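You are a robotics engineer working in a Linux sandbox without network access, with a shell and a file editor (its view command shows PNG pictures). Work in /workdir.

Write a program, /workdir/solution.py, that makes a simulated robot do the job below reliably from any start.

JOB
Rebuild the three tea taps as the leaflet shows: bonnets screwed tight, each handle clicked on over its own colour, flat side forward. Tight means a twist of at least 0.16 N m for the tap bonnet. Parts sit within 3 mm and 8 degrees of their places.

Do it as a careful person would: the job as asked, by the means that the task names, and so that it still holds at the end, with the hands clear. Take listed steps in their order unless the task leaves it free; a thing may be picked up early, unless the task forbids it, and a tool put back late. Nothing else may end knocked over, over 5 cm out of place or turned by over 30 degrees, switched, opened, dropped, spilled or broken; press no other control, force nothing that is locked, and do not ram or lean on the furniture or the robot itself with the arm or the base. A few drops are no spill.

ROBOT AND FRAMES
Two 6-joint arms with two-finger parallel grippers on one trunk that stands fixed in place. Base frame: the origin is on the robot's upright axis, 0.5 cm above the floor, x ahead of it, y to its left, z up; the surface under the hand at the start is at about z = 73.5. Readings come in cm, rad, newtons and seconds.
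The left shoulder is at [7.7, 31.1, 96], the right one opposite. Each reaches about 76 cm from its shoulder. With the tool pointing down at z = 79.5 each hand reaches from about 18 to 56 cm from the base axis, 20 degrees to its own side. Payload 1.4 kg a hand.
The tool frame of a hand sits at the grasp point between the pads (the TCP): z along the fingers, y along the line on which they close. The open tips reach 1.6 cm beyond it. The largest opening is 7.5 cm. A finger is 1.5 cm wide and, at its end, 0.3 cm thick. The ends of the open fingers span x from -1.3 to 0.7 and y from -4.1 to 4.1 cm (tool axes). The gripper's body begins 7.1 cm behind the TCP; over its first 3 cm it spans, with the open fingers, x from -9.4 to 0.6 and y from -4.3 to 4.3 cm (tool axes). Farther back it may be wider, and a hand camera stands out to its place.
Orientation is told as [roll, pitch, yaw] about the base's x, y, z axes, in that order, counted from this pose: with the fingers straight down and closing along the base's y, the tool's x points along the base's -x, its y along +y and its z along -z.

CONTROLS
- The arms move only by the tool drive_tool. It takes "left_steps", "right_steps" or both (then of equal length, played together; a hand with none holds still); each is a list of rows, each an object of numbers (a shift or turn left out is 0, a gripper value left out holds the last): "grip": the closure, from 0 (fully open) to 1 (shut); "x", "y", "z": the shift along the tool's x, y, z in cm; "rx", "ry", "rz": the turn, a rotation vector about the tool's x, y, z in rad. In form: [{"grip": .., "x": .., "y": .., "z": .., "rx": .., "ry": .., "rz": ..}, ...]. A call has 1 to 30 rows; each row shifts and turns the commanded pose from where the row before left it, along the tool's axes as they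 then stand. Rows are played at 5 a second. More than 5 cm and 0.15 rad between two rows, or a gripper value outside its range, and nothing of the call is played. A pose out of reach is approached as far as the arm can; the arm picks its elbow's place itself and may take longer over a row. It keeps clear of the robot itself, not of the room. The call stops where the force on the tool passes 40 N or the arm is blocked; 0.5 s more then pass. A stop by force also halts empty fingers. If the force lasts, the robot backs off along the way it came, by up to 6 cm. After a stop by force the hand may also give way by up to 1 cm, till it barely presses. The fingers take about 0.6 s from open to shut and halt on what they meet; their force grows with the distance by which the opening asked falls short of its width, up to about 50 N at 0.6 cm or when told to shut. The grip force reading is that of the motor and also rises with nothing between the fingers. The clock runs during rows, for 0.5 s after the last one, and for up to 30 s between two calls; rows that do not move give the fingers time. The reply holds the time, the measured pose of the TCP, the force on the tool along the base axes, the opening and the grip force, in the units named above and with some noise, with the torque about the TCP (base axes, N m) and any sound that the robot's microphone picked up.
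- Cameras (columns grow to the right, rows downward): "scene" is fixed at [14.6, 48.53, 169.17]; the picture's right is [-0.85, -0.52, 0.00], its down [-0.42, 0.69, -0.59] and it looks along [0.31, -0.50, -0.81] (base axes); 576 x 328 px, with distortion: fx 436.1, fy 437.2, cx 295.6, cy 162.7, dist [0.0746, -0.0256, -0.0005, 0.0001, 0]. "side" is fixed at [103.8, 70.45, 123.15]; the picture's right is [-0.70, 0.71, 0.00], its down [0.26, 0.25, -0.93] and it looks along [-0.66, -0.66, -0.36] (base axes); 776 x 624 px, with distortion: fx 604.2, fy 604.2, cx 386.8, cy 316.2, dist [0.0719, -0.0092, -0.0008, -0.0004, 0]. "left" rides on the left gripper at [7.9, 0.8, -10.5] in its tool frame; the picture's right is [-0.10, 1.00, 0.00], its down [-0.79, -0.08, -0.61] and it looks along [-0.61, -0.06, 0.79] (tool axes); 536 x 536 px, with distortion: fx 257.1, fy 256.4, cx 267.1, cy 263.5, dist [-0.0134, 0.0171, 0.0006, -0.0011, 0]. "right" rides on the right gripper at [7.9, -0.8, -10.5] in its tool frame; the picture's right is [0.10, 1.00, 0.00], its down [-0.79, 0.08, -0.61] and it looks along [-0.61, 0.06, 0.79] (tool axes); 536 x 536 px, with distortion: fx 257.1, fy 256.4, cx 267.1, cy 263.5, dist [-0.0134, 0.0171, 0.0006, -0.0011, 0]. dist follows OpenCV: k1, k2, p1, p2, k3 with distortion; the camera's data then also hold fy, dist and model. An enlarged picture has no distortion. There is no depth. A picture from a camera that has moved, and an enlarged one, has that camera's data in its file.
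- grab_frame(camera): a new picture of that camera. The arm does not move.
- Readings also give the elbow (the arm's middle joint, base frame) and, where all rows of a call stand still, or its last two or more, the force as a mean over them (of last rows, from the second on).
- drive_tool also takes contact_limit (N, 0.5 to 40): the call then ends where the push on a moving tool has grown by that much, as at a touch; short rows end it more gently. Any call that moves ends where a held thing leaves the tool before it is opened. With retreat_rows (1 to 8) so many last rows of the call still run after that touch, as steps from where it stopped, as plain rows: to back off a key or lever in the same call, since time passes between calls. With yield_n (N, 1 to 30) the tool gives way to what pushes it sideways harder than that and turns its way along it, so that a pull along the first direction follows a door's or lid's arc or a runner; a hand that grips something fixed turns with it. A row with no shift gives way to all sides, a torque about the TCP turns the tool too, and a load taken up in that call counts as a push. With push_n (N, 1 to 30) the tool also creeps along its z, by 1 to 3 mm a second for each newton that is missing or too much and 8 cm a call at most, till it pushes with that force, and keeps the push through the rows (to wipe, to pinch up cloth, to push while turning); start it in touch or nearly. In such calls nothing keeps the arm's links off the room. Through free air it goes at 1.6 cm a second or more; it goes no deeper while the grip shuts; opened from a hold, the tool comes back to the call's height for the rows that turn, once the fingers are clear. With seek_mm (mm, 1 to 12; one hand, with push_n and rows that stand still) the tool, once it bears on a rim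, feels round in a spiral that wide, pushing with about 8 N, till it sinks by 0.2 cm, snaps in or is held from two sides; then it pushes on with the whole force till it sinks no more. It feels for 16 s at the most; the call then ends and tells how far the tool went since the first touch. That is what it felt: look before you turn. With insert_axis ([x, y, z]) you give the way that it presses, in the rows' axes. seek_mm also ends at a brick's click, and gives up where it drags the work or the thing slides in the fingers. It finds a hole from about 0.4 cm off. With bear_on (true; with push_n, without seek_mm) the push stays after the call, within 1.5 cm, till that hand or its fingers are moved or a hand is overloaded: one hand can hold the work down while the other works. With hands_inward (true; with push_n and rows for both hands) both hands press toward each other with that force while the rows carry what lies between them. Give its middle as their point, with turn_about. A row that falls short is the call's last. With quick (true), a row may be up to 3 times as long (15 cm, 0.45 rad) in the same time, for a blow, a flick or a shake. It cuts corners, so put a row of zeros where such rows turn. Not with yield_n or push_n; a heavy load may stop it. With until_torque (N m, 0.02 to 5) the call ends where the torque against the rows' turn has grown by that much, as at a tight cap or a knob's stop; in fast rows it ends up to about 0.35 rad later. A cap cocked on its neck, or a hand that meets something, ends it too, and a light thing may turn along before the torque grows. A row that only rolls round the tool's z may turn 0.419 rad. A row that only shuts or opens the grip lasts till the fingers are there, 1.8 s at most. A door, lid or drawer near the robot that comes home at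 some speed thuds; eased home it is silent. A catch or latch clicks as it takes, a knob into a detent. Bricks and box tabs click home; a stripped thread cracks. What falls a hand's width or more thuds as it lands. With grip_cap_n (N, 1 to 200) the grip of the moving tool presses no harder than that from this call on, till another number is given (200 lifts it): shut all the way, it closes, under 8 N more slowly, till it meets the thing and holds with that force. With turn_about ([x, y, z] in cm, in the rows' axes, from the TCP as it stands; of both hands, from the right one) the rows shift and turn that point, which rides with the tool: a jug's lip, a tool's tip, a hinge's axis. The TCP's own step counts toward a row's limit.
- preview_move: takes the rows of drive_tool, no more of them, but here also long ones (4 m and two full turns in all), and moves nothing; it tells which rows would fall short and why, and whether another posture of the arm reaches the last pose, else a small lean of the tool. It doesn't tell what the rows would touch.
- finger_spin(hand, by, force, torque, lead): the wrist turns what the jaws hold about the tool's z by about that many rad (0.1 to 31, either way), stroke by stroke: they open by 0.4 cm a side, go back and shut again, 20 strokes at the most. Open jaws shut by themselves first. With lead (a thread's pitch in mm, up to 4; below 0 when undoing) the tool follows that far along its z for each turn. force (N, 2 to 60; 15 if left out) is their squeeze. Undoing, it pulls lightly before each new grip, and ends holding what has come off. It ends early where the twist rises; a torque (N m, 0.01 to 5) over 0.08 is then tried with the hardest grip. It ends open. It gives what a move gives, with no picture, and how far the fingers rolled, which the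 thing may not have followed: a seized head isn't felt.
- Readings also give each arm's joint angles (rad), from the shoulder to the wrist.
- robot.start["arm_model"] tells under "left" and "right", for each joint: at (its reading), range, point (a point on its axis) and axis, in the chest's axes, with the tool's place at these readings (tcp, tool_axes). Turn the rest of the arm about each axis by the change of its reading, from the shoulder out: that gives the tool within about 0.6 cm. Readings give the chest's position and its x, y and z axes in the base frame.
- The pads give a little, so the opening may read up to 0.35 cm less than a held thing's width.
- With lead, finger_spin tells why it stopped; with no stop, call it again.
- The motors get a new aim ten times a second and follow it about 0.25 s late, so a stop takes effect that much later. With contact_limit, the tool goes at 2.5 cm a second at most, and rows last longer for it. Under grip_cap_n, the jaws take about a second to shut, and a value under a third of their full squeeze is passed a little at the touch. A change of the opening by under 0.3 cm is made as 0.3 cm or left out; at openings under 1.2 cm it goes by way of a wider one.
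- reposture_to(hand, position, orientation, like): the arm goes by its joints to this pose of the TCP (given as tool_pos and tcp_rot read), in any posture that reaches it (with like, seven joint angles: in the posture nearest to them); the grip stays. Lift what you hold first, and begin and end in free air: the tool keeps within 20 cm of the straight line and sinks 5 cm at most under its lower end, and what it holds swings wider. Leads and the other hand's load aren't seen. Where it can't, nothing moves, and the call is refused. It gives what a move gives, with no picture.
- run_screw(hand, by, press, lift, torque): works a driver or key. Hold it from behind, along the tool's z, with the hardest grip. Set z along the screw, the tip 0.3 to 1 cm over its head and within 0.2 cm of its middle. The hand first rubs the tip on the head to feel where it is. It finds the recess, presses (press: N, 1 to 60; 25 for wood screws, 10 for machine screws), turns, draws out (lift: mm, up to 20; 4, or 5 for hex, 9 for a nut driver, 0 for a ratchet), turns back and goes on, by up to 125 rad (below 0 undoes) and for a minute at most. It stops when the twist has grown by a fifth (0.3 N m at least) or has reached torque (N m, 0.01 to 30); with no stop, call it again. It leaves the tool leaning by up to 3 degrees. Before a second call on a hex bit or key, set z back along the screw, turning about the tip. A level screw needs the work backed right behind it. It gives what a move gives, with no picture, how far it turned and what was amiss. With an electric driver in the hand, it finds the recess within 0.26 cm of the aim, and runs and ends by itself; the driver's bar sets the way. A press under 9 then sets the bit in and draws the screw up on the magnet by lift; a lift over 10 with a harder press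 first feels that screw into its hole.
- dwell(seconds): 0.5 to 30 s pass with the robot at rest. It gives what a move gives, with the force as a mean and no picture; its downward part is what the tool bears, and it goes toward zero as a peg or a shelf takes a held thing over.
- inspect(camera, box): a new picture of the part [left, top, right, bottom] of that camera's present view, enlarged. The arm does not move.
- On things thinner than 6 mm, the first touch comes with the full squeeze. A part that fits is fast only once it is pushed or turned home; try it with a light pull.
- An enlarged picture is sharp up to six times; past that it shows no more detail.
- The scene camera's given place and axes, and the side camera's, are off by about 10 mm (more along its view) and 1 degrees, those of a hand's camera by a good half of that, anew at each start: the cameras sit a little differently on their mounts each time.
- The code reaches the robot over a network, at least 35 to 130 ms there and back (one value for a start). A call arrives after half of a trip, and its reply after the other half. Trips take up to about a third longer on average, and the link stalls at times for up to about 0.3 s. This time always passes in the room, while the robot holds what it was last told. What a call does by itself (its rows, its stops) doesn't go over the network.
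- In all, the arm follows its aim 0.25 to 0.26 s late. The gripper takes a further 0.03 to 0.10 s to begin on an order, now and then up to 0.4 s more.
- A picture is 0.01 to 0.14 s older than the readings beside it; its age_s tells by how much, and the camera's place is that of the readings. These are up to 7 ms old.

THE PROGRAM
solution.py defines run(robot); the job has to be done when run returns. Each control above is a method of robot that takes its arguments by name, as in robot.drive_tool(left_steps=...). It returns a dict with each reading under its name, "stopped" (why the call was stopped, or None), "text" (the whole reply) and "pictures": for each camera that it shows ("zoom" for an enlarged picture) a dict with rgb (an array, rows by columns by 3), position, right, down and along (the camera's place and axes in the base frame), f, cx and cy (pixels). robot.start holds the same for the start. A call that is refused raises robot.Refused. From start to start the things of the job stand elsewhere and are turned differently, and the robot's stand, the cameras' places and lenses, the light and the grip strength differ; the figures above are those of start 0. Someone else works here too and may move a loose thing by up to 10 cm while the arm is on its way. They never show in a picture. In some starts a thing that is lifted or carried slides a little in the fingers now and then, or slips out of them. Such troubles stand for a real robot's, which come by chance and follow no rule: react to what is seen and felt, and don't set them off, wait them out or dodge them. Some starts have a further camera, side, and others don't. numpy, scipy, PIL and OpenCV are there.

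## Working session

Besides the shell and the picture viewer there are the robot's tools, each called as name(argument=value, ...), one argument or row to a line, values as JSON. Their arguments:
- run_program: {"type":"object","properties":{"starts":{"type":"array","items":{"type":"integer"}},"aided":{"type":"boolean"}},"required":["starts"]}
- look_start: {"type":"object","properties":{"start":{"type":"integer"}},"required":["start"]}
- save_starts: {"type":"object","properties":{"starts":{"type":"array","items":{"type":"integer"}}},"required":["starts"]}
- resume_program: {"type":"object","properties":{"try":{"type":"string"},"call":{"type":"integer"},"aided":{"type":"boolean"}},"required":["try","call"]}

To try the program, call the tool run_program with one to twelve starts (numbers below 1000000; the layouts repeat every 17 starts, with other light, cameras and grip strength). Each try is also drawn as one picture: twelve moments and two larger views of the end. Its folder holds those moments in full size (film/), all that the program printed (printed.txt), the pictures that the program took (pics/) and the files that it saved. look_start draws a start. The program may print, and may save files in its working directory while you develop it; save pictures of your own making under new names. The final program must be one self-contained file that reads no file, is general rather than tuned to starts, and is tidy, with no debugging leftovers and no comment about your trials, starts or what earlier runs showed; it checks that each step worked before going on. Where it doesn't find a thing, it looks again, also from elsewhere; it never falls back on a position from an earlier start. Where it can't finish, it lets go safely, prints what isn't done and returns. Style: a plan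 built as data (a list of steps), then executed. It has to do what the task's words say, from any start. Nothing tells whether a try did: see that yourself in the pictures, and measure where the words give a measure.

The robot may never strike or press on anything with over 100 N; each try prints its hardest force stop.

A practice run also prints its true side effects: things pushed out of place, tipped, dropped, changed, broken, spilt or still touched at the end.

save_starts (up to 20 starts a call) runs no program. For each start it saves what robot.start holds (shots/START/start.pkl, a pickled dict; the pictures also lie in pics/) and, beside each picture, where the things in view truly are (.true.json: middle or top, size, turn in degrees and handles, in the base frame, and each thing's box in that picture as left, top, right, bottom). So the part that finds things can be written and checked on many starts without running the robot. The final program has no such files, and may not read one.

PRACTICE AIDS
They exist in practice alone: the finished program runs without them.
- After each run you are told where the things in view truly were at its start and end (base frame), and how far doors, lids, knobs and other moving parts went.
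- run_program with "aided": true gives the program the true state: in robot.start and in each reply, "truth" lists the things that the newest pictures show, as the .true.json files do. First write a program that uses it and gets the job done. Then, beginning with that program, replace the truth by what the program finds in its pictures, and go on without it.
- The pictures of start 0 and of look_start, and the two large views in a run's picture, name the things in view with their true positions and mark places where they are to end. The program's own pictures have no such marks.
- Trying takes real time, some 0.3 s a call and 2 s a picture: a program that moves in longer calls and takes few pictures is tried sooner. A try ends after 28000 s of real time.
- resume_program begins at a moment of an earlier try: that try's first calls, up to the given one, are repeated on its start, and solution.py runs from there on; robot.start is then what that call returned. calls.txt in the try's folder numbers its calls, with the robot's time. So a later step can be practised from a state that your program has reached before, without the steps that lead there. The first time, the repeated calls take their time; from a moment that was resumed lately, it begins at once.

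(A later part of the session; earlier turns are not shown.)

```bash
cd /workdir; cat dev/m5_arm.py dev/m6_hand.py
```

```text
from m4_vision import *  #dev

# ---------------------------------------------------------------- moving an arm

JOINTS = [0, 1, 3, 4, 5, 6]
ROW_GRAIN = np.repeat([0.01, 0.01 * DEG], 3)
FRICTION_LAG = np.array([3, 15, 7, 7, 5, 4]) * 1e-3
BACKLASH = np.array([2.7, 0, 0, 0, 1, 0]) * 1e-3
STIFFNESS = np.array([80, 80, 80, 10, 10, 10]) * 100.0
LEAST_ROOM = np.array([0.05, 0.05, 0.3, 0.06, 0.15, 0.06])
EASY_ROOM = np.array([0.3, 0.3, 1.15, 0.3, 0.6, 0.3])
TURNING_COST = np.array([0.3, 0, 0, 0, 0.2, 0.08])


class Trouble(Exception):
    """A step did not work."""


def tool_rotation(yaw, tilt):
    """Fingers down, then tilted so that they point outward along yaw; they close level."""
    return turn(UP * yaw) @ turn((0, -tilt, 0)) @ TOOL_DOWN


class Chain:
    """An arm's kinematics. Joint angles and poses may come in stacks."""

    def __init__(self, start, side):
        model = start["arm_model"][side]
        chest = pose(start["chest position"], Rotation.from_matrix(np.transpose(start["chest axes"])).as_matrix())
        self.home, self.range = np.array(model["at"])[JOINTS], np.array(model["range"])[JOINTS].T
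        self.ahead = self.home * (0, 1, 1, 1, 1, 0)
        self.points = carry(chest, model["point"])[JOINTS]
        self.axes = unit(np.array(model["axis"])[JOINTS]) @ chest[:3, :3].T
        self.tool = chest @ pose(model["tcp"], Rotation.from_matrix(np.transpose(model["tool_axes"])).as_matrix())

    def forward(self, angles):
        """The tool's pose and the Jacobian."""
        moved, points, axes = np.broadcast_to(np.eye(4), angles.shape[:-1] + (4, 4)), [], []
        for point, axis, angle in zip(self.points, self.axes, np.moveaxis(angles - self.home, -1, 0)):
            points.append(moved[..., :3, :3] @ point + moved[..., :3, 3])
            axes.append(moved[..., :3, :3] @ axis)
            screw = np.zeros((4, 4))
            screw[:3, :3], screw[:3, 3] = np.cross(np.eye(3), axis), np.cross(point, axis)
            angle = angle[..., None, None]
            moved = moved @ (np.eye(4) + np.sin(angle) * screw + (1 - np.cos(angle)) * (screw @ screw))
        tool, points, axes = moved @ self.tool, np.stack(points, -1), np.stack(axes, -1)
        return tool, np.concatenate([np.cross(axes, tool[..., :3, 3:] - points, axis=-2), axes], -2)

    def solve(self, goals, seed=None):
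        """Joint angles for poses, and how far (cm) they miss. Without a seed they keep off the joints' ends."""
        low, high = self.range + np.outer((1, -1), LEAST_ROOM) * (seed is None)
        seed = self.ahead if seed is None else seed
        angles, weight = np.broadcast_to(seed, goals.shape[:-2] + (6,)), np.repeat([1.0, 20.0], 3)
        for _ in range(30):
            tool, jacobian = self.forward(angles)
            swing = turn_vector(goals[..., :3, :3] @ np.swapaxes(tool[..., :3, :3], -1, -2))
            error = np.concatenate([(goals - tool)[..., :3, 3], swing], -1) * weight
            if abs(error).max() < 1e-3:
                break
            pull = np.swapaxes(jacobian, -1, -2) * weight
            damping = (0.5 + 20 * norm(error, axis=-1))[..., None, None] * np.eye(6)
            for _ in range(3):
                step = np.linalg.solve(pull @ np.swapaxes(pull, -1, -2) + damping, pull @ error[..., None])[..., 0]
                pull = pull * np.where(step < 0, angles > low, angles < high)[..., None]
            angles = np.clip(angles + step / np.maximum(1, abs(step).max(-1, keepdims=True) / 0.3), low, high)
        return angles, norm(error, axis=-1)

    def strain(self, goals, slack):
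        """How near poses bring the joints to their ends and the elbow to stretching; inf out of reach by slack (cm)."""
        angles, miss = self.solve(goals)
        room = np.minimum(angles - self.range[0], self.range[1] - angles)
        strain = np.maximum(1 - room / EASY_ROOM, 0) ** 2 + TURNING_COST * (angles - self.ahead) ** 2
        return np.where(miss < slack, strain.sum(-1) + miss, np.inf)


class Arm:
    """Moves an arm whose joints lag and sag, and whose hand is turned against its readings by skew."""

    def __init__(self, robot, side):
        self.robot, self.side, self.chain = robot, side, Chain(robot.start, side)
        self.skew, self.sag, self.angles = np.eye(4), np.zeros(6), self.chain.home
        self.take(robot.start)
        self.aim, self.adrift = self.read, False

    def take(self, reply):
        own = {key.split("_", 1)[1]: value for key, value in reply.items() if key.startswith(self.side + "_")}
        self.read = pose(own["tool_pos"], Rotation.from_euler("xyz", own["tcp_rot"]).as_matrix() @ TOOL_DOWN)
        motors = self.chain.solve(self.read, np.array(own["joint angles"])[JOINTS])[0]
        self.angles = np.clip(self.angles, motors - BACKLASH, motors + BACKLASH)
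        self.posture = self.chain.forward(self.angles)[0]
        self.force, self.torque = np.array(own["ft_force"]), np.array(own["ft_torque"])
        self.opening, self.stopped = own["grip_width"], bool(reply.get("stopped"))
        note_move(self, reply)  #dev

    @property
    def tool(self):
        return self.posture @ self.skew

    def play(self, aims, opening=None, **options):
        """Leads the commanded pose through the aims, in rows of whole hundredths of a centimetre and a degree."""
        rows = []
        for aim in aims:
            twist = to_twist(inv(self.aim) @ aim)
            for left in range(int(max(norm(twist[:3]) / 4.9, norm(twist[3:]) / 0.145)) + 1, 0, -1):
                row = np.round(to_twist(inv(self.aim) @ aim) / left / ROW_GRAIN) * ROW_GRAIN
                rows.append(dict(zip(("x", "y", "z", "rx", "ry", "rz"), row.tolist())))
                self.aim = self.aim @ from_twist(row)
        if opening is not None:
            rows[0]["grip"] = float(np.clip(1 - opening / FULL_OPENING, 0, 1))
        for first in range(0, len(rows), 30):
            reply = self.robot.drive_tool(**{self.side + "_steps": rows[first:first + 30]}, **options)
            self.take(reply)
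            if any(key.startswith(self.side + " hand out of reach") for key in reply):
                self.regain_aim()
                raise Trouble(f"the {self.side} arm does not reach that far")
            if self.stopped:
                self.aim, self.adrift = self.read, True
                break

    def regain_aim(self):
        """A stop leaves the commanded pose unknown. Going by the joints to where the tool is sets it anew."""
        here = self.chain.forward(self.chain.solve(self.read)[0])[0]
        rotation = Rotation.from_matrix(here[:3, :3] @ TOOL_DOWN)
        with contextlib.suppress(self.robot.Refused):
            self.take(self.robot.reposture_to(hand=self.side, position=here[:3, 3].tolist(),
                                              orientation=rotation.as_euler("xyz").tolist(),
                                              like=np.insert(self.angles, 2, 0).tolist()))
            self.aim, self.adrift = here, self.stopped
            say('   REGAIN', len(LOG) - 1, to_twist(inv(here) @ self.read) * [1, 1, 1, 57, 57, 57], self.opening)  #dev
        if self.aim is not here: say('   REFUSED regain')  #dev

    def follow(self, poses, push=0.0, learn=0.0, **options):
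        """Takes the tool through poses, ahead by what friction holds back and by what it takes to push down
        (N). The share learn of the miss that remains is put down to sag."""
        before, trend, aims = self.angles, 0, []
        for angles in self.chain.solve(np.array(poses) @ inv(self.skew))[0]:
            trend = np.clip(trend + (angles - before) / 0.0025, -2, 2)
            load = -push * self.chain.forward(angles)[1][2] / STIFFNESS
            aims.append(self.chain.forward(angles + (FRICTION_LAG + BACKLASH) * np.tanh(trend) + self.sag + load)[0])
            before = angles
        self.play(aims, **options)
        if not self.stopped:
            self.sag = np.clip(self.sag + learn * np.clip(before - self.angles, -0.01, 0.01), -0.02, 0.02)

    def relax(self):
        self.follow([self.tool])

    def grip(self, opening, squeeze=15):
        """Moves the fingers and waits till they rest. Where something keeps them from opening, they ease off it."""
        self.play([self.aim], opening, grip_cap_n=squeeze)
        for _ in range(6):
            before = self.opening
            if abs(before - opening) < 0.15:
                break
            self.take(self.robot.dwell(seconds=0.5))
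            if abs(self.opening - before) < 0.03:
                break
        if self.opening < opening - 0.5:
            self.play([self.aim] * 3, self.opening - 0.18)
            say('   !! JAM', len(LOG) - 1, before, self.opening)  #dev

    def line(self, start, goal, step):
        shift, swing = (goal - start)[:3, 3], turn_vector(goal[:3, :3] @ start[:3, :3].T)
        count = int(max(norm(shift) / step, norm(swing) / 0.12)) + 1
        return [pose(start[:3, 3] + share * shift, turn(share * swing) @ start[:3, :3])
                for share in np.arange(1, count + 1) / count]

    def arc(self, start, goal):
        """The way between two poses on which all joints turn evenly."""
        first, last = self.chain.solve(np.array([start, goal]) @ inv(self.skew))[0]
        count = int(norm((last - first) / (0.06, 0.07, 0.08, 0.12, 0.12, 0.13))) + 2
        return list(self.chain.forward(np.linspace(first, last, count)[1:])[0] @ self.skew)

    def go(self, goal, step=3.0, **options):
        self.follow(self.line(self.tool, goal, step), **options)

    def misses(self, goal, point):
        """How far (cm) this point of the tool frame is from where goal puts it; height and turn count less."""
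        shift = carry(goal, point) - carry(self.tool, point)
        return max(norm(shift * (1, 1, 0.5)), 4 * norm(to_twist(inv(goal) @ self.tool)[3:]))

    def settle(self, goal, point, within):
        """Closes in on a pose."""
        for _ in range(7):
            if self.misses(goal, point) < within:
                break
            self.go(goal, step=1.0, learn=0.2)

    def steer(self, goal, point, touch=3.0):
        """Sinks to goal in short steps, each of which also makes up for most of this point's miss to the side
        and for a lean. It stops where the tool skids or touches with this force (N), and tells whether it did."""
        free = max(self.force[2], 0)
        for _ in range(5 + int(6 * (self.tool - goal)[2, 3])):
            here = carry(self.tool, point)
            miss, swing = carry(goal, point) - here, turn_vector((goal @ inv(self.tool))[:3, :3])
            say('      steer', len(LOG) - 1, 0, -miss, self.force, 0, swing / DEG)  #dev
            if self.force[2] > free + touch or norm(miss[:2]) > 0.5:
                return True
            if miss[2] > -0.05:
                break
            swing -= np.clip(swing, -0.25 * DEG, 0.25 * DEG)
            self.play([pose((*0.7 * miss[:2], max(miss[2], -0.25))) @ about(here, turn(0.6 * swing)) @ self.aim])
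        return False
from m5_arm import *  #dev

# ---------------------------------------------------------------- an arm with its camera

PAD = np.array([-0.1, 0.0, 1.25])
ALONG_FINGERS = np.array([np.sin(23 * DEG), 0, np.cos(23 * DEG)])
TABLE_HEIGHT = 73.5
HOME_AREA = list(itertools.product((22, 27), (-53, 53)))


class SeeingArm(Arm):
    """Readings are off by more than the parts allow, so each arm keeps the places of the stand and the
    boards as its own camera last showed them, and looks again after every longer move."""

    def __init__(self, robot, side, parts):
        self.parts, self.places, self.seen_from = parts, {}, {}
        super().__init__(robot, side)
        self.outward = 1 if side == "left" else -1
        self.wide = View(robot.start["pictures"][side])
        self.mount = inv(self.read) @ self.wide.stated

    @property
    def camera(self):
        return self.tool @ self.mount

    @property
    def held(self):
        return next((part for part in self.parts if part.on == self.side), None)

    def frame(self, name):
        return self.tool if name == self.side else self.places[name]

    def where(self, part):
        return self.frame(part.on) @ part.at

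    def nearest(self, point):
        """The stand or board that is nearest to a point."""
        shapes = {name: placed(FIXTURE_SHAPES[name], at) for name, at in self.places.items()}
        return min(shapes, key=lambda name: distance_to(shapes[name], point[None], 99.0))

    def landmark(self, name):
        """The stand or a board with the parts that are steady on it."""
        return FIXTURE_SHAPES[name] + [solid for part in self.parts if part.on == name and part.steady
                                       for solid in placed(part.shape, part.at)]

    def things(self, but=None):
        """All on the table but a part or a landmark."""
        shapes = [placed(FIXTURE_SHAPES[name], at) for name, at in self.places.items() if name != but]
        shapes += [placed(part.shape, self.where(part)) for part in self.parts
                   if part.on in self.places and part is not but and not (part.on == but and part.steady)]
        return sum(shapes, [])

    def sight(self, view, but=None):
        load = placed(self.held.shape, self.held.at) if self.held not in (None, but) else []
        return Sight(view, self.camera, self.things(but) + placed(hand_shape(round(self.opening, 1)) + load, self.tool))

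    def picture(self, points=None):
        """The whole view, or an enlargement that holds these points."""
        low, high = np.zeros(2), self.wide.size
        if points is not None:
            pixels = self.wide.project(carry(inv(self.camera), points))
            half = np.clip(np.ptp(pixels, axis=0).max() / 2 + 22, 60, high.min() / 2)
            middle = np.clip((pixels.min(0) + pixels.max(0)) / 2, half, high - half)
            low, high = middle - half, middle + half
        reply = self.robot.inspect(camera=self.side, box=[int(edge) for edge in (*low, *high)])
        note_pic(self, reply, mount=self.mount, places=dict(self.places), zoom=points is not None, parts=[(p.name, p.on, p.at, p.colour) for p in self.parts], fits=[])  #dev
        return View(reply["pictures"]["zoom"])

    def calibrate(self):
        """Finds how the camera sits on the hand from where it shows the fingers."""
        doubt = spread((0.35, 0.35, 0.7), 0.4 * DEG, self.mount)
        fit = locate(hand_shape(self.opening), np.eye(4), doubt, Sight(self.picture(), self.mount, ()), 36)
        say('mount', self.side, to_twist(fit.pose) * [1, 1, 1, 57, 57, 57], fit.support)  #dev
        if fit.support > 0.55:
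            self.mount = inv(fit.pose) @ self.mount
        return fit.support > 0.55

    def anchor(self, name, at):
        """What stands on the table is level: any lean that it seems to have is the hand's."""
        level = about(self.tool[:3, 3], align(at[:3, 2], UP))
        self.skew = inv(self.posture) @ level @ self.tool
        self.places[name], self.seen_from[name] = level @ at, self.tool

    def find(self, name, view):
        """Searches a picture for the stand or a board."""
        sight = self.sight(view, name)
        if name == "stand":
            guesses = match_pattern(sight, stand_pattern(), TABLE_HEIGHT + 1, np.arange(-60, 61, 5) * DEG)
        else:
            spots = match_pattern(sight, board_pattern(), TABLE_HEIGHT + 1, np.arange(-45, 45, 5) * DEG)
            guesses = [spot @ flat_pose(0, 0, 0, k * np.pi / 2) for spot in spots for k in range(4)]
        fits = []
        for guess in (raised(guess, -1) for guess in guesses):
            doubt = spread(1.0, (0, 0, 0.1)) + spread(0.5, 3 * DEG, inv(guess) @ self.tool)
            fits.append(locate(self.landmark(name), guess, doubt, sight, 10))
        fit = max(fits, key=lambda fit: fit.support * min(fit.count, 150))
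        note_fit(name, fit)  #dev
        say('find', len(LOG) - 1, self.side, name, np.array([f.support for f in fits]), fit.count)  #dev
        found = fit.support > 0.5 and fit.count > 100
        if found:
            self.anchor(name, fit.pose)
        return found

    def look(self, name):
        """Measures the place of the stand or a board afresh."""
        guess, gone = self.places[name], to_twist(inv(self.seen_from.get(name, np.eye(4))) @ self.tool)
        far = min(norm(gone[:3]) + 15 * norm(gone[3:]), 25)
        doubt = spread(0.15 + 0.04 * far, (0.3 + 0.07 * far) * DEG, inv(guess) @ self.tool)
        fit = locate(self.landmark(name), guess, doubt, self.sight(self.picture(), name), 8 + far)
        note_fit(name, fit)  #dev
        say('   look', len(LOG) - 1, name, fit.support, fit.count, 'shift', carry(fit.pose @ inv(guess), self.tool[:3, 3]) - self.tool[:3, 3], to_twist(inv(guess) @ fit.pose)[3:] / DEG)  #dev
        seen = fit.support > 0.4 and fit.count > 60
        if seen:
            self.anchor(name, fit.pose)
        return seen

    def examine(self, part, doubt, others=(), twins=()):
        """Fits a part to an enlarged picture; doubt is a covariance in the part's frame. Unless the fit is
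        a good one, the other poses are tried as well; the more they are tipped, the better they have to fit.
        So are the twins of the best pose. Gives by how much the fit is better than it has to be."""
        def fitted(at, doubt, handicap):
            squash = PLUG_SQUASH if (part.name, part.on) == ("plug", self.side) else 1
            fit = locate(placed(part.shape, inv(at) @ np.diag([1, squash, 1, 1]) @ at), frame @ at, doubt, sight, reach)
            swing = wrap(lean_of(inv(frame if part.tap else self.where(part)) @ fit.pose), np.pi)
            return fit._replace(support=fit.support - handicap - 0.17 * abs(swing))

        def merit(fit):
            return fit.support * min(fit.count / (60 if part is self.held else 40), 1)

        frame, least, fits = self.frame(part.on), part.kind.support, []
        sight = self.sight(self.picture(corners_of(placed(part.shape, self.where(part)))), part)
        reach = 0.65 * sight.view.f / norm((self.where(part) - self.camera)[:3, 3])
        for at in (part.at, *others):
            tipped = lean_of(at) if part.tap else 0
            fits.append(fitted(at, doubt + spread(0.5 * tipped, 0.3 * tipped), 0.03 * bool(fits)))
            if merit(fits[0]) > least + 0.15:
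                break
        fit = max(fits, key=lambda fit: (fit.support - 0.8 * least) * np.sqrt(fit.count))
        rivals = [fitted(inv(frame) @ fit.pose @ twin, spread(0.3, 0.1, pose(part.middle)), 0.03) for twin in twins]
        fit = max([fit, *rivals], key=lambda fit: (fit.support - least) * fit.count)
        fits += rivals  #dev
        note_fit(self.parts.index(part), fit); guess = self.where(part)  #dev
        say('   examine', len(LOG) - 1, part.name, part.on, fit.support, fit.count, 'moved', carry(fit.pose, part.middle) - carry(guess, part.middle), turn_vector((fit.pose @ inv(guess))[:3, :3]) / DEG, 'alt', [f is fit for f in fits].index(True), true_near(part, fit.pose))  #dev
        if merit(fit) > least:
            part.at = inv(frame) @ fit.pose
        return merit(fit) - least

    def colours(self, points):
        """The colours that the camera shows at these points; zero where it does not show them."""
        view = self.picture(points)
        pixels = view.project(carry(inv(self.camera), points))[None].astype(np.float32)
        covered = hidden(placed(hand_shape(self.opening), self.tool), points, self.camera[:3, 3], 0.2)
        shown = view.shows(pixels[0]) & ~covered
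        return chroma(cv2.remap(cv2.medianBlur(view.smooth, 5), pixels, None, cv2.INTER_LINEAR))[0] * shown[:, None]

    def outline(self, opening):
        """Points all over the fingers, the gripper's body and the camera."""
        points = [carry(self.mount, list(itertools.product((-2, 0, 2), (-2, 0, 2), (-3, 0.5))))]
        for solid, _ in hand_shape(round(opening, 1)):
            for corners in (block.points for block in getattr(solid, "solids", [solid])):
                points += [(a + b) / 2 for a, b in itertools.combinations_with_replacement(corners, 2)]
        return np.unique(np.vstack(points).round(1), axis=0)

    def clearance(self, poses, points, but=None):
        """For each pose of the tool, how far these points of it surely stay from the table and the things."""
        places = np.vstack([carry(p, points) for p in poses])
        table = self.places[self.nearest(poses[0][:3, 3])][2, 3]
        gaps = np.minimum(distance_to(self.things(but), places), places[:, 2] - table)
        return (gaps.reshape(len(poses), -1) - 0.05 * norm((points - PAD) * (1, 0, 1), axis=1)).min(1)

    def overhang(self, poses):
        """For each pose of the tool, how far the hand stands out from the area between the robot and the things
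        of the job. Anything may stand beyond that area."""
        sides = ConvexHull(np.vstack([corners_of(self.things())[:, :2], HOME_AREA])).equations
        bulk = np.vstack([corners_of(hand_shape(0)[:2]), self.mount[:3, 3] * 1.2, PAD])
        places = poses[:, :2, :3] @ bulk.T + poses[:, :2, 3:]
        return (sides[:, :2] @ places + sides[:, 2:]).max((1, 2)).clip(0)

    def costs(self, part, ats, grips, least_gap=0.1, straight=2.5):
        """How awkward it is to come down to a part at these poses in these grips (stacks that broadcast), the last
        centimetres straight; inf where it can't be done."""
        poses = ats @ grips
        flat, gapes = poses.reshape(-1, 4, 4), np.broadcast_to(part.gape(grips), poses.shape[:-2]).ravel()
        costs = 0.5 * (1 + flat[:, 2, :3] @ ALONG_FINGERS) + 3 * flat[:, 2, 1] ** 2 + (self.overhang(flat) / 3.3) ** 4
        costs[(flat[:, 2, 2] > -0.25) | (abs(flat[:, 2, 1]) > 0.5) | (costs > 4)] = np.inf
        for height, weight, slack in ((0, 1.0, 0.05), (straight, 0.2, 0.05), (5.5, 0.2, 1.2)):
            if (live := np.isfinite(costs)).any():
                costs[live] += weight * self.chain.strain(raised(flat[live], height) @ inv(self.skew), slack)
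            for gape in np.unique(gapes[np.isfinite(costs)]):
                live = np.isfinite(costs) & (gapes == gape)
                gap = self.clearance(raised(flat[live], height + 0.3), self.outline(gape), part)
                crowding = (0.8 - gap).clip(0) ** 2 + 30 * (0.1 - gap).clip(0)
                costs[live] += weight * np.where(gap > least_gap, crowding, np.inf)
        return costs.reshape(poses.shape[:-2])

    def travel(self, goal, opening=None):
        """Up, across and down, as high as it takes to stay clear of things."""
        self.regain_aim()
        load = corners_of(placed(self.held.shape, self.held.at) if self.held else [])[::3]
        points, ends = np.vstack([self.outline(max(self.opening, opening or 0)), load]), (self.tool, goal)
        for height in min(end[2, 3] for end in ends) + np.arange(0, 24, 1.5):
            tops = [raised(end, max(height - end[2, 3], 0)) for end in ends]
            across = self.arc(*tops)
            if not self.places or self.clearance([tops[0], *across], points).min() > 1.6:
                break
        self.follow(self.line(self.tool, tops[0], 2) + across + self.line(tops[1], goal, 2), learn=0.3, opening=opening)
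        if self.stopped:
            raise Trouble("the arm was stopped on its way")

    def stand_at(self, x, y, z, yaw, tilt, opening=None):
        """Goes to a pose given for the left arm, or to its mirror image."""
        self.travel(pose((x, y * self.outward, z), tool_rotation(yaw * self.outward * DEG, tilt * DEG)), opening)
```

```bash
cd /workdir; cat dev/m8_stray.py dev/m9_job.py
```

```text
from m7_work import *  #dev

# ---------------------------------------------------------------- parts that were moved or have fallen

TILE = 12.0
FREE_SPOTS = ((32, 16), (33, 6), (28, 23))
# A part may be let go some steps of tilt off the way it is to lie.
TIPS = np.array([-6, -4, -2, 0, 2, 4, 6])
REGRIP_COST, TIP_COST = 2.0, 0.3


def square(step, count):
    """Offsets on a level square grid, the nearest first."""
    line = step * (np.arange(count) - (count - 1) / 2)
    return np.array(sorted(itertools.product(line, line, [0]), key=norm))


class Retriever(Hand):
    """A hand that finds stray parts and lays them down anew till it can take them the right way up."""

    def on_ground(self, spots):
        """The spots, sunk to the table, a board or the stand's plate."""
        heights = np.zeros(len(spots))
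        for name, at in self.places.items():
            slab, local = FIXTURE_SHAPES[name][0][0].corners(), carry(inv(at), spots)
            heights[((local > slab.min(0)) & (local < slab.max(0)))[:, :2].all(1)] = slab[:, 2].max()
        return np.c_[spots[:, :2], heights + self.places[self.nearest(spots[0])][2, 3]]

    def peer_at(self, spot, aside):
        """Holds the camera high over the near side of the table, with the spot between the open fingers."""
        x, y = np.clip(spot[0] - 4, 28, 41), np.clip(spot[1] * self.outward + aside, -4, 30)
        yaw = np.clip(np.arctan2(spot[1] * self.outward - y, spot[0] - x + 8) / DEG, -50, 50)
        self.stand_at(x, y, TABLE_HEIGHT + 21, yaw, np.clip(spot[0] - 55, 0, 15), FULL_OPENING)
        self.look(self.nearest(spot))

    def scan(self, part, spot):
        """Searches a tile of the table round a spot for a lost part. Gives the best fit. A fit counts less where
        it is partly hidden, where it borrows the edges of known things, and where one has proved false before."""
        cells = [self.on_ground(spot + cell + square(TILE / 51, 17)) for cell in square(TILE / 3, 3)]
        radius = ball_round(part.shape[0][0])[1]
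        sight = self.sight(self.picture(spot + square(TILE + radius, 2)))
        lying = [rest for rest in part.rests(SPINS[::2]) if abs(rest[2, 2]) < 0.9]
        standing = part.rests([0]) + [flat_pose(0, 0, 0, yaw) for yaw in SPINS[:18:3 if part.name == "handle" else 18]]
        slack = 0.11 * radius * sight.view.f / norm(spot - self.camera[:3, 3])
        guesses = sweep(part.shape, lying + standing, cells, sight, slack)
        gaps = distance_to(self.things(), np.array([carry(guess, part.middle) for guess in guesses]).reshape(-1, 3))
        known = KDTree(Trace(self.things(), np.eye(4), sight._replace(others=()), 2).pixels)
        fits = [Fit(None, 0.0, 0)]
        for guess in [guess for guess, gap in zip(guesses, gaps) if gap > 0.3][:20]:
            doubt = spread((0.4, 0.4, 0.15), (0.07, 0.07, 0.15), pose(part.middle, guess[:3, :3].T))
            fit = refine(part.shape, guess, doubt, sight, spacing=3)
            whole = len(edges_of(placed(part.shape, fit.pose), self.camera[:3, 3], 3 / sight.view.f))
            borrowed = (known.query(Trace(part.shape, fit.pose, sight, 3).pixels)[0] < 2.5).sum() / whole
            handicap = 0.5 * max(borrowed - 0.1, 0) + part.mistrust(inv(self.places["stand"]) @ fit.pose)
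            fits.append(fit._replace(support=fit.support * min(fit.count / whole + 0.3, 1) - handicap))
        best = max(fits, key=lambda fit: fit.support); LOG[-1].update(scan=(self.parts.index(part), spot))  #dev
        if best.count: note_fit(self.parts.index(part), best); say('   SCAN', len(LOG) - 1, best.support, int(lean_of(best.pose) / DEG), true_near(part, best.pose).split(' d ')[-1])  #dev
        return max(fits, key=lambda fit: fit.support)

    def confirm(self, part, at, margin, tap=None):
        """Checks by an enlarged picture whether a lost part is at this pose, and notes it there if so."""
        last, part.on = part.at, self.nearest(at[:3, 3])
        part.at, part.tap, part.stray = inv(self.places[part.on]) @ at, tap, not tap
        if self.see_resting(part) < margin + part.mistrust(inv(self.places["stand"]) @ at):
            part.on, part.at, part.tap = None, last, None
        return bool(part.on)

    def putting_costs(self, part, taps, grips):
        """For each grip, how awkward it is to bring the part in it to the worst of these taps."""
        return 1.5 * np.max([self.tap_costs(part, tap, grips).min(-1) for tap in taps], axis=0)

    def detours(self, part, taps):
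        """The poses in which the part can be laid on a free spot of the table, and the cost of getting it to
        the taps from each of them and from each row of grips."""
        spots = self.on_ground(np.array([(x, y * self.outward, TABLE_HEIGHT) for x, y in FREE_SPOTS]))
        rests = pose(spots[distance_to(self.things(part), spots, 6.0).argmax()]) @ np.array(part.rests(SPINS[::3]))
        grips = grips_on(part.kind)[:, ::9]
        laying = self.costs(part, rests[:, None, None], grips)
        from_grips = self.putting_costs(part, taps, grips[:, :2])
        laying = np.minimum(laying[..., :2], laying[..., 2:])
        if part.name != "handle":
            laying[:] = laying.min(-1, keepdims=True)
        tipping, by_sides = laying.copy(), laying[:, :len(TILTS)]
        tipping[:, :len(TILTS)] = np.min([np.roll(by_sides, k, 1) + TIP_COST * abs(k) for k in TIPS], axis=0)
        for _ in range(4):
            from_rests = (laying + from_grips).min((1, 2))
            from_grips = np.minimum(from_grips, REGRIP_COST + (tipping + from_rests[:, None, None]).min(0))
        return rests, from_rests, np.tile(from_grips.repeat(9, axis=1), 2)

    def lay_down(self, taps):
        """Lays the held part on the table, in the way that is best for getting it to the taps."""
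        part = self.held
        self.see_held()
        rests, onward, _ = self.detours(part, taps)
        rests = rests[:, None] @ [flat_pose(0, 0, 0, spin) for spin in SPINS[::18 if part.name == "handle" else 1]]
        grips = inv(part.at) @ [about(PAD, turn((0, k * np.ptp(TILTS[:2]), 0))) for k in TIPS]
        costs = self.costs(part, raised(rests, 0.3)[:, :, None], grips)
        costs += np.minimum(onward, 99)[:, None, None] + TIP_COST * abs(TIPS)
        *rest, grip = cheapest(costs)
        say('   LAY', costs.min(), int(lean_of(rests[*rest]) / DEG), TIPS[grip])  #dev
        if np.isfinite(costs.min()):
            goal = rests[tuple(rest)] @ grips[grip]
        else:
            goal = pose(carry(rests[0, 0], part.middle) + UP * 1.5, tool_rotation(0, 0))
        lowest = corners_of(placed(part.shape, goal @ part.at))[:, 2].min() - self.on_ground(goal[None, :3, 3])[0, 2]
        self.travel(raised(goal, 1.5 - lowest))
        self.lower(raised(goal, -0.8 - lowest), part.kind.push)
        self.go(raised(self.tool, 0.05))
        self.let_go(self.nearest(goal[:3, 3]))
        if self.see_resting(part) < 0:
            self.lose(part, "did not stay where it was laid")
from m8_stray import *  #dev

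# ---------------------------------------------------------------- the job

Step = namedtuple("Step", "action part tap")
PLAN = [
    Step("survey", None, None),
    *(Step("fit", "plug", tap) for tap in reversed(TAPS)),
    *(Step("seat", "plug", tap) for tap in TAPS),
    *(Step("fit", "stem", tap) for tap in reversed(TAPS)),
    *(Step("fit", "spring", tap) for tap in reversed(TAPS)),
    *(Step(action, "bonnet", tap) for tap in TAPS for action in ("fit", "tighten")),
    *(Step(action, "handle", tap) for tap in TAPS for action in ("fit", "click")),
]
ATTEMPTS = 10
# Searching: tiles along a side, how far (cm) the camera stands aside, and the margin that a fit has to have.
SWEEPS = ((3, 0, 0.1), (3, 14, 0.08), (9, -12, 0.14))
CALIBRATION_POSES = ((32, 25, 96, 0, -5), (34, 30, 92, 0, -15), (30, 20, 94, -20, -10))
SURVEY_POSES = ((34, 18, 98, 0, 25), (38, 26, 100, 0, 20), (36, 8, 100, -10, 20),
                (42, 20, 96, 0, 20), (30, 30, 102, 0, 15))


class Job:
    def __init__(self, robot):
        self.robot = robot
        self.parts = [Part(name, kind.board, pose((kind.column, y, BOARD_TOP[kind.board])))
                      for name, kind in KINDS.items() for y in BOARD_ROWS]
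        self.hands = [Retriever(robot, side, self.parts) for side in ("left", "right")]

    def use(self, hand):
        for other in self.hands:
            if other is not hand:
                other.park()
        return hand

    def free_hands(self):
        """The empty hands. If there is none, one lays its part down."""
        if all(hand.held for hand in self.hands):
            self.use(self.hands[0]).lay_down(TAPS)
        return [hand for hand in self.hands if not hand.held]

    def easiest(self, parts, costs_of, limit=np.inf):
        """The hand, part and grip with the least cost, or None if that is not under the limit."""
        costs, hand, part = min(((costs_of(hand, part), hand, part) for hand in self.free_hands() for part in parts),
                                key=lambda option: option[0].min())
        say('   EASIEST', hand.side, self.parts.index(part), cheapest(costs)[0] * 5 - 177, cheapest(costs)[1] * 10 - 180, costs.min())  #dev
        if costs.min() < limit:
            return self.use(hand), part, grips_on(part.kind)[cheapest(costs)]

    def part_in(self, name, tap):
        return next((part for part in self.parts if (part.name, part.tap) == (name, tap)), None)

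    def survey(self, *_):
        """Finds the cameras' mounts, the stand, the boards and the handles' colours."""
        for hand, board in zip(self.hands, BOARD_TOP):
            for spot in CALIBRATION_POSES:
                hand.stand_at(*spot, FULL_OPENING)
                if hand.calibrate():
                    break
            else:
                raise Trouble(f"the {hand.side} camera does not show its fingers")
            missing = [board, "stand"]
            for spot in SURVEY_POSES:
                self.use(hand).stand_at(*spot, 0)
                view = hand.picture()
                missing = [name for name in missing if not hand.find(name, view)]
                if not missing:
                    break
            else:
                raise Trouble(f"the {missing[0]} is not found")
        for hand, other in itertools.permutations(self.hands):
            for name, at in list(other.places.items()):
                hand.places.setdefault(name, hand.places["stand"] @ inv(other.places["stand"]) @ at)
        if not any(self.read_colours(self.hands[1], spot) for spot in SURVEY_POSES):
            raise Trouble("the handles' colours can't be told")

    def read_colours(self, hand, spot):
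        """Tells the handles apart by the colours that they show from this spot, if these leave no doubt."""
        hand.stand_at(*spot, FULL_OPENING)
        hand.look("peg board")
        handles = [part for part in self.parts if part.name == "handle"]
        spots = [(0, y, z) for y in (-0.7, 0, 0.7) for z in np.linspace(1, 6, 8)]
        seen = hand.colours(np.vstack([carry(hand.where(part), spots) for part in handles]))
        seen = unit(seen.reshape(len(handles), -1, 3).sum(1))
        match, order = max(((seen * unit([TINTS[colour] for colour in order])).sum(), order)
                           for order in itertools.permutations(TAPS))
        say('colours', order, match, seen.ravel())  #dev
        for part, colour in zip(handles, order):
            part.colour = colour if match > 0.85 * len(handles) else "any"
        return handles[0].colour != "any"

    def search(self, part, tap):
        """Looks for a lost part in the tap, then on the table ever farther round where it was lost, and then
        again from other places. Tells whether it is found within reach."""
        def hand_over(place, aside):
            hand = max(self.free_hands(), key=lambda hand: hand.outward * carry(hand.places["stand"], place)[1])
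            self.use(hand).peer_at(carry(hand.places["stand"], place), aside)
            return hand

        def in_the_tap():
            if self.part_in(part.name, tap):
                return False
            hand = hand_over((0, TAPS[tap], 0), 0)
            return hand.confirm(part, hand.places["stand"] @ in_tap(tap, part.kind.seat, yaw_of(part.at)), 0.06, tap)

        def on_the_table(count, aside, margin):
            for place in part.trail[0] * (1, 1, 0) + square(TILE - 1, count):
                x, y, _ = carry(self.hands[0].places["stand"], place)
                if 16 < x < 76 and abs(y) < 58:
                    hand = hand_over(place, aside)
                    fit = hand.scan(part, carry(hand.places["stand"], place))
                    if fit.support > part.kind.support + margin / 2 and hand.confirm(part, fit.pose, margin):
                        if any(np.isfinite(other.grip_costs(part)).any() for other in self.hands):
                            return True
                        part.on, part.at = None, last
            return False

        say('   SEARCH', part.name, part.at[:3, 3])  #dev
        last = part.at
        return in_the_tap() or any(on_the_table(*sweep) for sweep in SWEEPS)

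    def spares(self, name, tap):
        """The part of this kind that is in the tap, or else those that could go there. Lost ones are sought first."""
        if inside := self.part_in(name, tap):
            return [inside]
        wanted = [part for part in self.parts if part.name == name and part.colour in ("any", tap)]
        for part in wanted:
            if not (part.on or part.missing):
                part.missing = not self.search(part, tap)
        spares = [part for part in wanted if part.tap == tap] or [part for part in wanted if part.on and not part.tap]
        if not spares:
            raise Trouble(f"no {name} for the {tap} tap is to be found")
        return spares

    def fetch(self, name, tap, taps):
        """Gets a part for a tap into a hand, in a grip that is good for all these taps. Gives that hand."""
        for _ in range(5):
            spares = self.spares(name, tap)
            hand = next((hand for hand in self.hands if hand.held in spares), None) or self.take_up(spares, taps)
            if np.isfinite(hand.putting_costs(hand.held, taps, inv(hand.held.at))):
                return self.use(hand)
            self.use(hand).lay_down(taps)
        raise Trouble(f"the {name} can't be taken the right way up")

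    def take_up(self, spares, taps):
        """Picks the part that is easiest to bring to the taps, straight or else by way of the table."""
        sample, grips = spares[0], grips_on(spares[0].kind)[:, :18:9]
        ways = ((lambda hand: np.tile(hand.putting_costs(sample, taps, grips).repeat(9, axis=1), 2), REGRIP_COST),
                (lambda hand: hand.detours(sample, taps)[2], np.inf))
        for costs_of, limit in ways:
            onward = {hand: costs_of(hand) for hand in self.hands}
            if choice := self.easiest(spares, lambda hand, part: hand.grip_costs(part) + onward[hand], limit):
                hand, part, grip = choice
                hand.pick(part, grip)
                return hand
        for hand in self.hands:
            if hand.held:
                self.use(hand).lay_down(TAPS)
        raise Trouble(f"no hand can take the {sample.name}")

    def fit(self, name, tap):
        """Brings a part to its tap, or sets the one that is askew in it in afresh. A spring makes way for its stem."""
        if self.spares(name, tap)[0].sits:
            return
        if name == "stem" and self.part_in("spring", tap) and not self.part_in("stem", tap):
            self.fetch("spring", tap, [tap]).lay_down([tap])
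        hand = self.fetch(name, tap, [tap])
        part, stem, seat = hand.held, self.part_in("stem", tap), hand.insert(tap)
        if name == "spring":
            stem.sprung = True
            hand.ease_down(seat, stem)
        else:
            hand.relax()
        hand.leave_in(tap)
        if not part.sits:
            raise Trouble(f"the {name} is askew in the {tap} tap")

    def seat(self, name, tap):
        """Pushes a plug down to the bottom of its tap, with a stem."""
        part = self.part_in(name, tap)
        if not part.fast:
            self.fetch("stem", tap, TAPS).press_home(part)
            part.fast = not part.proud
        if not part.fast:
            raise Trouble(f"the plug sticks in the {tap} tap")

    def reach(self, part, costs_of):
        """The hand and grip that are best for working on a part in its tap."""
        if choice := self.easiest([part], costs_of):
            return choice[::2]
        raise Trouble(f"no hand reaches the {part.name} of the {part.tap} tap")

    def tighten(self, name, tap):
        def stroke_costs(hand, part):
            costs = hand.grip_costs(part)
            return np.max([np.roll(costs, k, axis=1) for k in range(round(STROKE / np.ptp(SPINS[:2])) + 1)], axis=0)

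        part = self.part_in(name, tap)
        if not part.fast:
            part.at = in_tap(tap, part.at[2, 3])
            hand, grip = self.reach(part, stroke_costs)
            tight = hand.screw(part, grip)
            hand.see_tap(tap)
            part.fast = tight and not part.proud
            say('   TIGHT', tight)  #dev
        if not part.fast:
            raise Trouble(f"the bonnet of the {tap} tap is not tight")
        part.at = in_tap(tap, part.kind.seat)

    def click(self, name, tap):
        """Clicks a handle on. One that has clicked on askew is pulled off, to be fitted afresh."""
        def turning_costs(hand, part):
            return hand.grip_costs(part) + hand.grip_costs(part, -wrap(yaw_of(part.at), np.pi))

        def done():
            return part.fast and abs(wrap(yaw_of(part.at), np.pi)) < 5 * DEG

        part = self.part_in(name, tap)
        if not done():
            hand, grip = self.reach(part, turning_costs)
            (hand.pick if part.fast else hand.click_on)(part, grip)
        if not done():
            raise Trouble(f"the {tap} handle is not clicked on straight")

    def recover(self):
        """Frees both hands. A part that can't be made out in the fingers is laid down, to be taken afresh."""
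        for hand in self.hands:
            hand.back_off()
        for hand in self.hands:
            if hand.held and not hand.see_held():
                self.use(hand).lay_down(TAPS)

    def carry_out(self, step):
        """Tries a step a few times, after making good what has come undone at its tap. Tells whether it worked."""
        steps = [other for other in PLAN[:PLAN.index(step) + 1] if other.tap == step.tap]
        for attempt in range(ATTEMPTS):
            note_step(self, step, attempt)  #dev
            try:
                if attempt:
                    self.recover()
                for other in steps:
                    getattr(self, other.action)(other.part, other.tap)
                return True
            except (Trouble, self.robot.Refused) as trouble:
                problem = trouble
                say('TROUBLE', len(LOG) - 1, problem)  #dev
        print("Giving up on a step:", problem)
        self.clear_hands()
        return False

    def clear_hands(self):
        """Lays down what the hands hold and takes them away from the work."""
        for hand in self.hands * 2:
            with contextlib.suppress(Trouble, self.robot.Refused):
                hand.back_off()
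                if hand.held:
                    self.use(hand).lay_down(TAPS)
                hand.park()


def run(robot):
    job, undone = Job(robot), []
    for step in PLAN:
        if dev_skip(job, step): continue  #dev
        if any(failed.tap in (None, step.tap) for failed in undone) or not job.carry_out(step):
            undone.append(step)
    job.clear_hands()
    for step in undone:
        print("Not done:", *filter(None, (step.action, step.tap, step.part)))
```

```bash
cd /workdir; ls -d runs/055* 2>/dev/null | head -3; ls | head -30; cat dev/snap.py; cat dev/mv.py | head -40; cat dev/m3_things.py
```

```text
runs/055_start414
runs/055_start415
runs/055_start416
dev
mont.py
pics
runs
shots
solution.py
start0
t.py
tmp
"""job_at(run, call): the job as it stood at a step's start; hand_at(run, idx): the hand as it stood at a logged picture"""
import sys,pickle;sys.path.insert(0,'/workdir');sys.path.insert(0,'/workdir/dev')
import solution as S
from solution import *
import util
S.say=lambda *a:None;S.note_fit=lambda *a:None;S.true_near=lambda *a:''
class R: pass
def job_at(run,call=0):
    s=pickle.loads(pickle.load(open(f'/workdir/runs/{run}/snaps.pkl','rb'))[call]);r=R();r.start=s[3]
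    for p in r.start['pictures'].values(): p['rgb']=np.zeros(p['rgb'],np.uint8)
    job=Job(r)
    for p,d in zip(job.parts,s[1]): d.pop('kind',0);vars(p).update(d)
    for h,d in zip(job.hands,s[2]): vars(h).update(d);h.park=lambda:None
    return job
def hand_at(run,i,L=None):
    e=(L or util.log(run))[i];job=job_at(run);h=job.hands[e['side']=='right']
    h.posture,h.skew,h.mount,h.places,h.opening=e['read'],e['skew'],e['mount'],dict(e['places']),e['w']
    for p,(n,on,at,c) in zip(job.parts,e['parts']):
        p.on,p.at,p.colour=on,at,c
        p.tap=next((t for t in TAPS if on=='stand' and norm(at[:2,3]-(0,TAPS[t]))<1.5 and at[2,3]>6),None)
    v=util.view(e);v.__class__=S.View;h.picture=lambda *a:v
    return job,h,e
"""mv.py RUN a b: pad in the stand frame, lead, force, opening"""
import sys;sys.path.insert(0,'/workdir/dev')
from v import *
L=log(sys.argv[1]);a,b=map(int,sys.argv[2:4]);P={}
for i,e in enumerate(L[:b+1]):
    if e["kind"]=="pic": P[e["side"]]=e["places"].get("stand",np.eye(4));continue
    if i<a: continue
    t=e['read']@e['skew'];r=e['r'];s=e['side']
    print(i,s[0],carry(inv(P[s])@t,(-.1,0,1.25)).round(2),'lead',(e['aim']-e['read'])[:3,3].round(2),'f',r[s+'_ft_force'],'w',r[s+'_grip_width'],(r['stopped'] or '')[:18],r.get('heard') or '')
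from m2_shape import *  #dev

# ---------------------------------------------------------------- the things of the job
# A part's frame has z along its axis and its origin where the part bears on its seat.
# The tap stand's and the boards' frames lie on the table, x pointing away from the worker.

TAPS = {"red": 9.5, "yellow": 0.0, "green": -9.5}
NECK_TOP = 9.7
BOARD_HALF = (9.5, 8.5)
BOARD_TOP = {"drain board": 1.2, "peg board": 0.8}
BOARD_ROWS = (5.5, 0.0, -5.5)
FULL_OPENING = 7.5
PLUG_SQUASH = 0.955

# column: where on its board; support: the least share of its edges that a picture shows; size: between the
# pads, along its axes; room: how much wider the fingers open; hold: the pads' height on it; squeeze and
# push, to get it in: N. Its heights in the tap: clear of it, surely gone in, the lowest while it is held, and seated.
Kind = namedtuple("Kind", "board column support size room hold squeeze push clear entered lowest seat")
KINDS = {
    "plug": Kind("drain board", -6.0, 0.28, (2.2, 2.2, 2.0), 1.6, 1.8, 12, 4, 9.7, 9.45, 8.9, 7.0),
    "stem": Kind("drain board", 0.0, 0.47, (0.8, 0.8, 4.8), 1.6, 2.2, 45, 4, 10.2, 9.27, 8.7, 9.0),
    "spring": Kind("drain board", 6.0, 0.27, (1.5, 1.5, 2.0), 1.4, 1.6, 18, 0, 13.0, 10.6, 9.0, 9.36),
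    "bonnet": Kind("peg board", -5.0, 0.29, (4.2, 4.2, 3.0), 1.1, 1.0, 30, 4, 13.0, 9.65, 9.3, 8.8),
    "handle": Kind("peg board", 4.5, 0.35, (1.2, 2.85, 6.3), 1.6, 5.2, 45, 4, 13.0, 12.2, 11.85, 11.75),
}
# How a part can lie on level ground: its lean, and its turn about its own axis, in degrees.
RESTS = {"plug": ((0, 0), (90, 0), (180, 0)), "stem": ((99, 0),), "spring": ((0, 0), (90, 0)),
         "bonnet": ((0, 0), (122, 0), (180, 0)), "handle": ((93, 0), (85, 90))}


def patch(xs, ys, z, tint):
    return box(xs, ys, (z - 0.01, z), tint)


def tap_shape(colour):
    return shape_of(
        Lathe([(0.735, 3.39), (0.84, 5.6), (1.69, 6.46), (1.69, 7.28)], "black"),
        Lathe([(1.71, 7.28), (1.71, 8.29)], colour, {0: colour}),
        Lathe([(1.69, 8.29), (1.69, 8.62), (1.54, 8.72), (1.54, 9.58), (1.5, NECK_TOP)], "black",
              {0: "black"}, 1.21),
        patch((-3.99, -2.01), (-3.79, 3.79), 0.52, colour))


def stand_shape():
    along_x, along_y = turn((0, np.pi / 2, 0)), turn((np.pi / 2, 0, 0))
    shape = shape_of(patch((-4.23, 8.8), (-14.32, 14.32), 0.5, "any"))
    shape.append((Lathe([(1.58, -12.32), (1.58, 12.32)], "any"), pose((6.5, 0, 7), along_y)))
    for colour, y in TAPS.items():
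        shape += placed(tap_shape(colour), pose((0, y, 0)))
        shape.append((Lathe([(0.8, 1.4), (0.8, 3.6), (1.15, 3.6), (1.15, 5)], None), pose((0, y, 7), along_x)))
    post = Lathe([(1.6, 0.5), (1.6, 0.8), (1, 0.8), (1, 6)], None)
    return shape + [(post, pose((6.5, y, 0))) for y in (-4.75, 4.75)]


def board_shape(name):
    (x, y), top = BOARD_HALF, BOARD_TOP[name]
    pegs = [(Lathe([(0.35, 0), (0.35, 1)], None), pose((KINDS["handle"].column, row, top))) for row in BOARD_ROWS]
    return shape_of(box((-x, x), (-y, y), (0, top), "blue")) + pegs * (name == "peg board")


@functools.cache
def handle_shape(colour):
    levels = ((0.605, 0.88, 1.2), (0.62, 1.44, 6.0), (0.52, 1.2, 6.4))
    corners = [(a * x, b * y, z) for thick, wide, z in levels for a in (1, -1) for b in (1, -1)
               for x, y in ((thick, wide - 0.15), (thick - 0.15, wide))]
    return shape_of(Union(Lathe([(0.92, 0), (0.92, 1.27)], colour), Block(corners, colour)),
                    patch((-0.55, 0.55), (-1.15, 1.15), 6.4, "any"))


PART_SHAPES = {
    "plug": shape_of(Lathe([(0.86, 0), (1.15, 0.39), (1.15, 2)], "red", {2: "any"}, 0.44)),
    "stem": shape_of(Lathe([(0.22, -0.8), (0.39, -0.55), (0.39, 0), (0.95, 0), (0.95, 0.31), (0.4, 0.31), (0.4, 3.75),
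                            (0.26, 4)], "any")),
    "spring": [(Coil(0.657, 0.093, [(0, 0.095), (0.6, 0.11), (5.4, 1.896), (6, 1.911)]),
                flat_pose(0, 0, 0, -np.pi / 2))],
    "bonnet": shape_of(Lathe([(2.09, 0), (2.09, 1.6), (1.2, 3)], "any", {1: "any", 2: "any"}, 0.476)),
}
SPRING_ROOM = shape_of(Lathe([(0.47, 0.31), (0.47, 2.35)], None))
FIXTURE_SHAPES = {"stand": stand_shape(), **{name: board_shape(name) for name in BOARD_TOP}}


class Part:
    """A loose part. It lies at `at` in the frame of `on`: a board, the stand or a hand; None while it is lost.
    fast: pushed, screwed or clicked home; stray: away from its place on the board; missing: sought in vain;
    sprung: a stem that may have a spring on it; trail: where in the stand's frame it was lost since it was last
    lifted. At all but the first of these places it may only have seemed to lie."""

    def __init__(self, name, on, at):
        self.name, self.on, self.at, self.colour, self.tap = name, on, at, "any", None
        self.fast = self.stray = self.missing = self.sprung = False
        self.trail = []

    @property
    def kind(self):
        """A stem is held above the spring on it, and a plug harder to draw it out of a tap."""
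        if self.sprung:
            return KINDS[self.name]._replace(hold=3.4)
        return KINDS[self.name]._replace(squeeze=30) if self.name == "plug" and self.tap else KINDS[self.name]

    @property
    def shape(self):
        if self.name == "handle":
            return handle_shape(self.colour)
        return PART_SHAPES[self.name] + SPRING_ROOM * self.sprung

    @property
    def middle(self):
        return ball_round(self.shape[0][0])[0]

    @property
    def twins(self):
        """The motions after which a stray part looks much the same."""
        twins = {"plug": [about(self.middle, TOOL_DOWN)],
                 "spring": [flat_pose(0, 0, z, yaw * DEG) for z in (-0.19, 0.19) for yaw in range(0, 360, 60)]}
        return twins.get(self.name, []) * self.stray

    def mistrust(self, at):
        """How much less a fit at this pose in the stand's frame counts, as others there have proved false."""
        return 0.03 * sum(norm(carry(at, self.middle) - place) < 1.5 for place in self.trail[1:]) ** 2

    def width(self, grips):
        """How wide it is between the pads in these grips, which are poses of the tool in its frame."""
        return norm(grips[..., :3, 1] * self.kind.size, axis=-1)

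    def gape(self, grips):
        return np.minimum(self.width(grips) + self.kind.room, FULL_OPENING).round(1)

    def rests(self, yaws):
        """The poses in which it can lie on level ground with its middle over the origin."""
        poses = [pose(rotation=turn((0, lean * DEG, 0)) @ turn(UP * spin * DEG)) @ pose(-self.middle)
                 for lean, spin in RESTS[self.name]]
        return [flat_pose(0, 0, -corners_of(placed(self.shape, p))[:, 2].min(), yaw) @ p for p in poses for yaw in yaws]

    @property
    def rise(self):
        """How far it is above its seat in the tap."""
        return self.at[2, 3] - self.kind.seat

    @property
    def steady(self):
        """Whether its place is so sure that it helps to find what it stands on."""
        return self.fast and self.name == "bonnet" if self.tap else not self.stray

    @property
    def proud(self):
        return self.rise > 0.28

    def would_sit(self, tap, at):
        """Whether it is down in a tap and upright at this pose. At the bottom its lean hardly shows."""
        upright = lean_of(at) < (7 if at[2, 3] > NECK_TOP - 2.2 else 13) * DEG
        return upright and at[2, 3] < self.kind.entered and norm(at[:2, 3] - (0, TAPS[tap])) < 0.7

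    @property
    def sits(self):
        return bool(self.tap) and self.would_sit(self.tap, raised(self.at, -0.1))


@functools.cache
def hand_shape(opening):
    """Both fingers, the gripper's body and the wrist in the tool frame."""
    levels = ((1.6, 0.6, -0.5, -0.04, 0.26), (-0.93, 0.62, -2.79, 0.07, 0.68), (-2.6, 0.64, -4.24, 0.14, 1.33),
              (-4.0, 0.65, -5.73, 0.2, 1.91), (-6.0, 0.6, -9.0, 0.25, 2.8))
    shape = shape_of(box((-9.4, 0.6), (-4.8, 4.8), (-12, -5.9)), box((-8, -0.8), (-3.6, 3.6), (-27, -12)))
    for side in (1, -1):
        rings = [[(x, side * (opening / 2 + y), z) for x in (front, back) for y in (inner, outer)]
                 for z, front, back, inner, outer in levels]
        shape += shape_of(Union(*(Block(rings[k] + rings[k + 1], "black" if k < 3 else None) for k in range(4))))
    return shape


def board_pattern():
    x, y = BOARD_HALF
    return [((-x - 3, x + 3), (-y - 3, y + 3), "any"), ((-x, x), (-y, y), "blue")]


def stand_pattern():
    labels = [((-4, -2), (y - 3.8, y + 3.8), colour) for colour, y in TAPS.items()]
    return [((-4.2, 0), (-14.3, 14.3), "any"), *labels]
```

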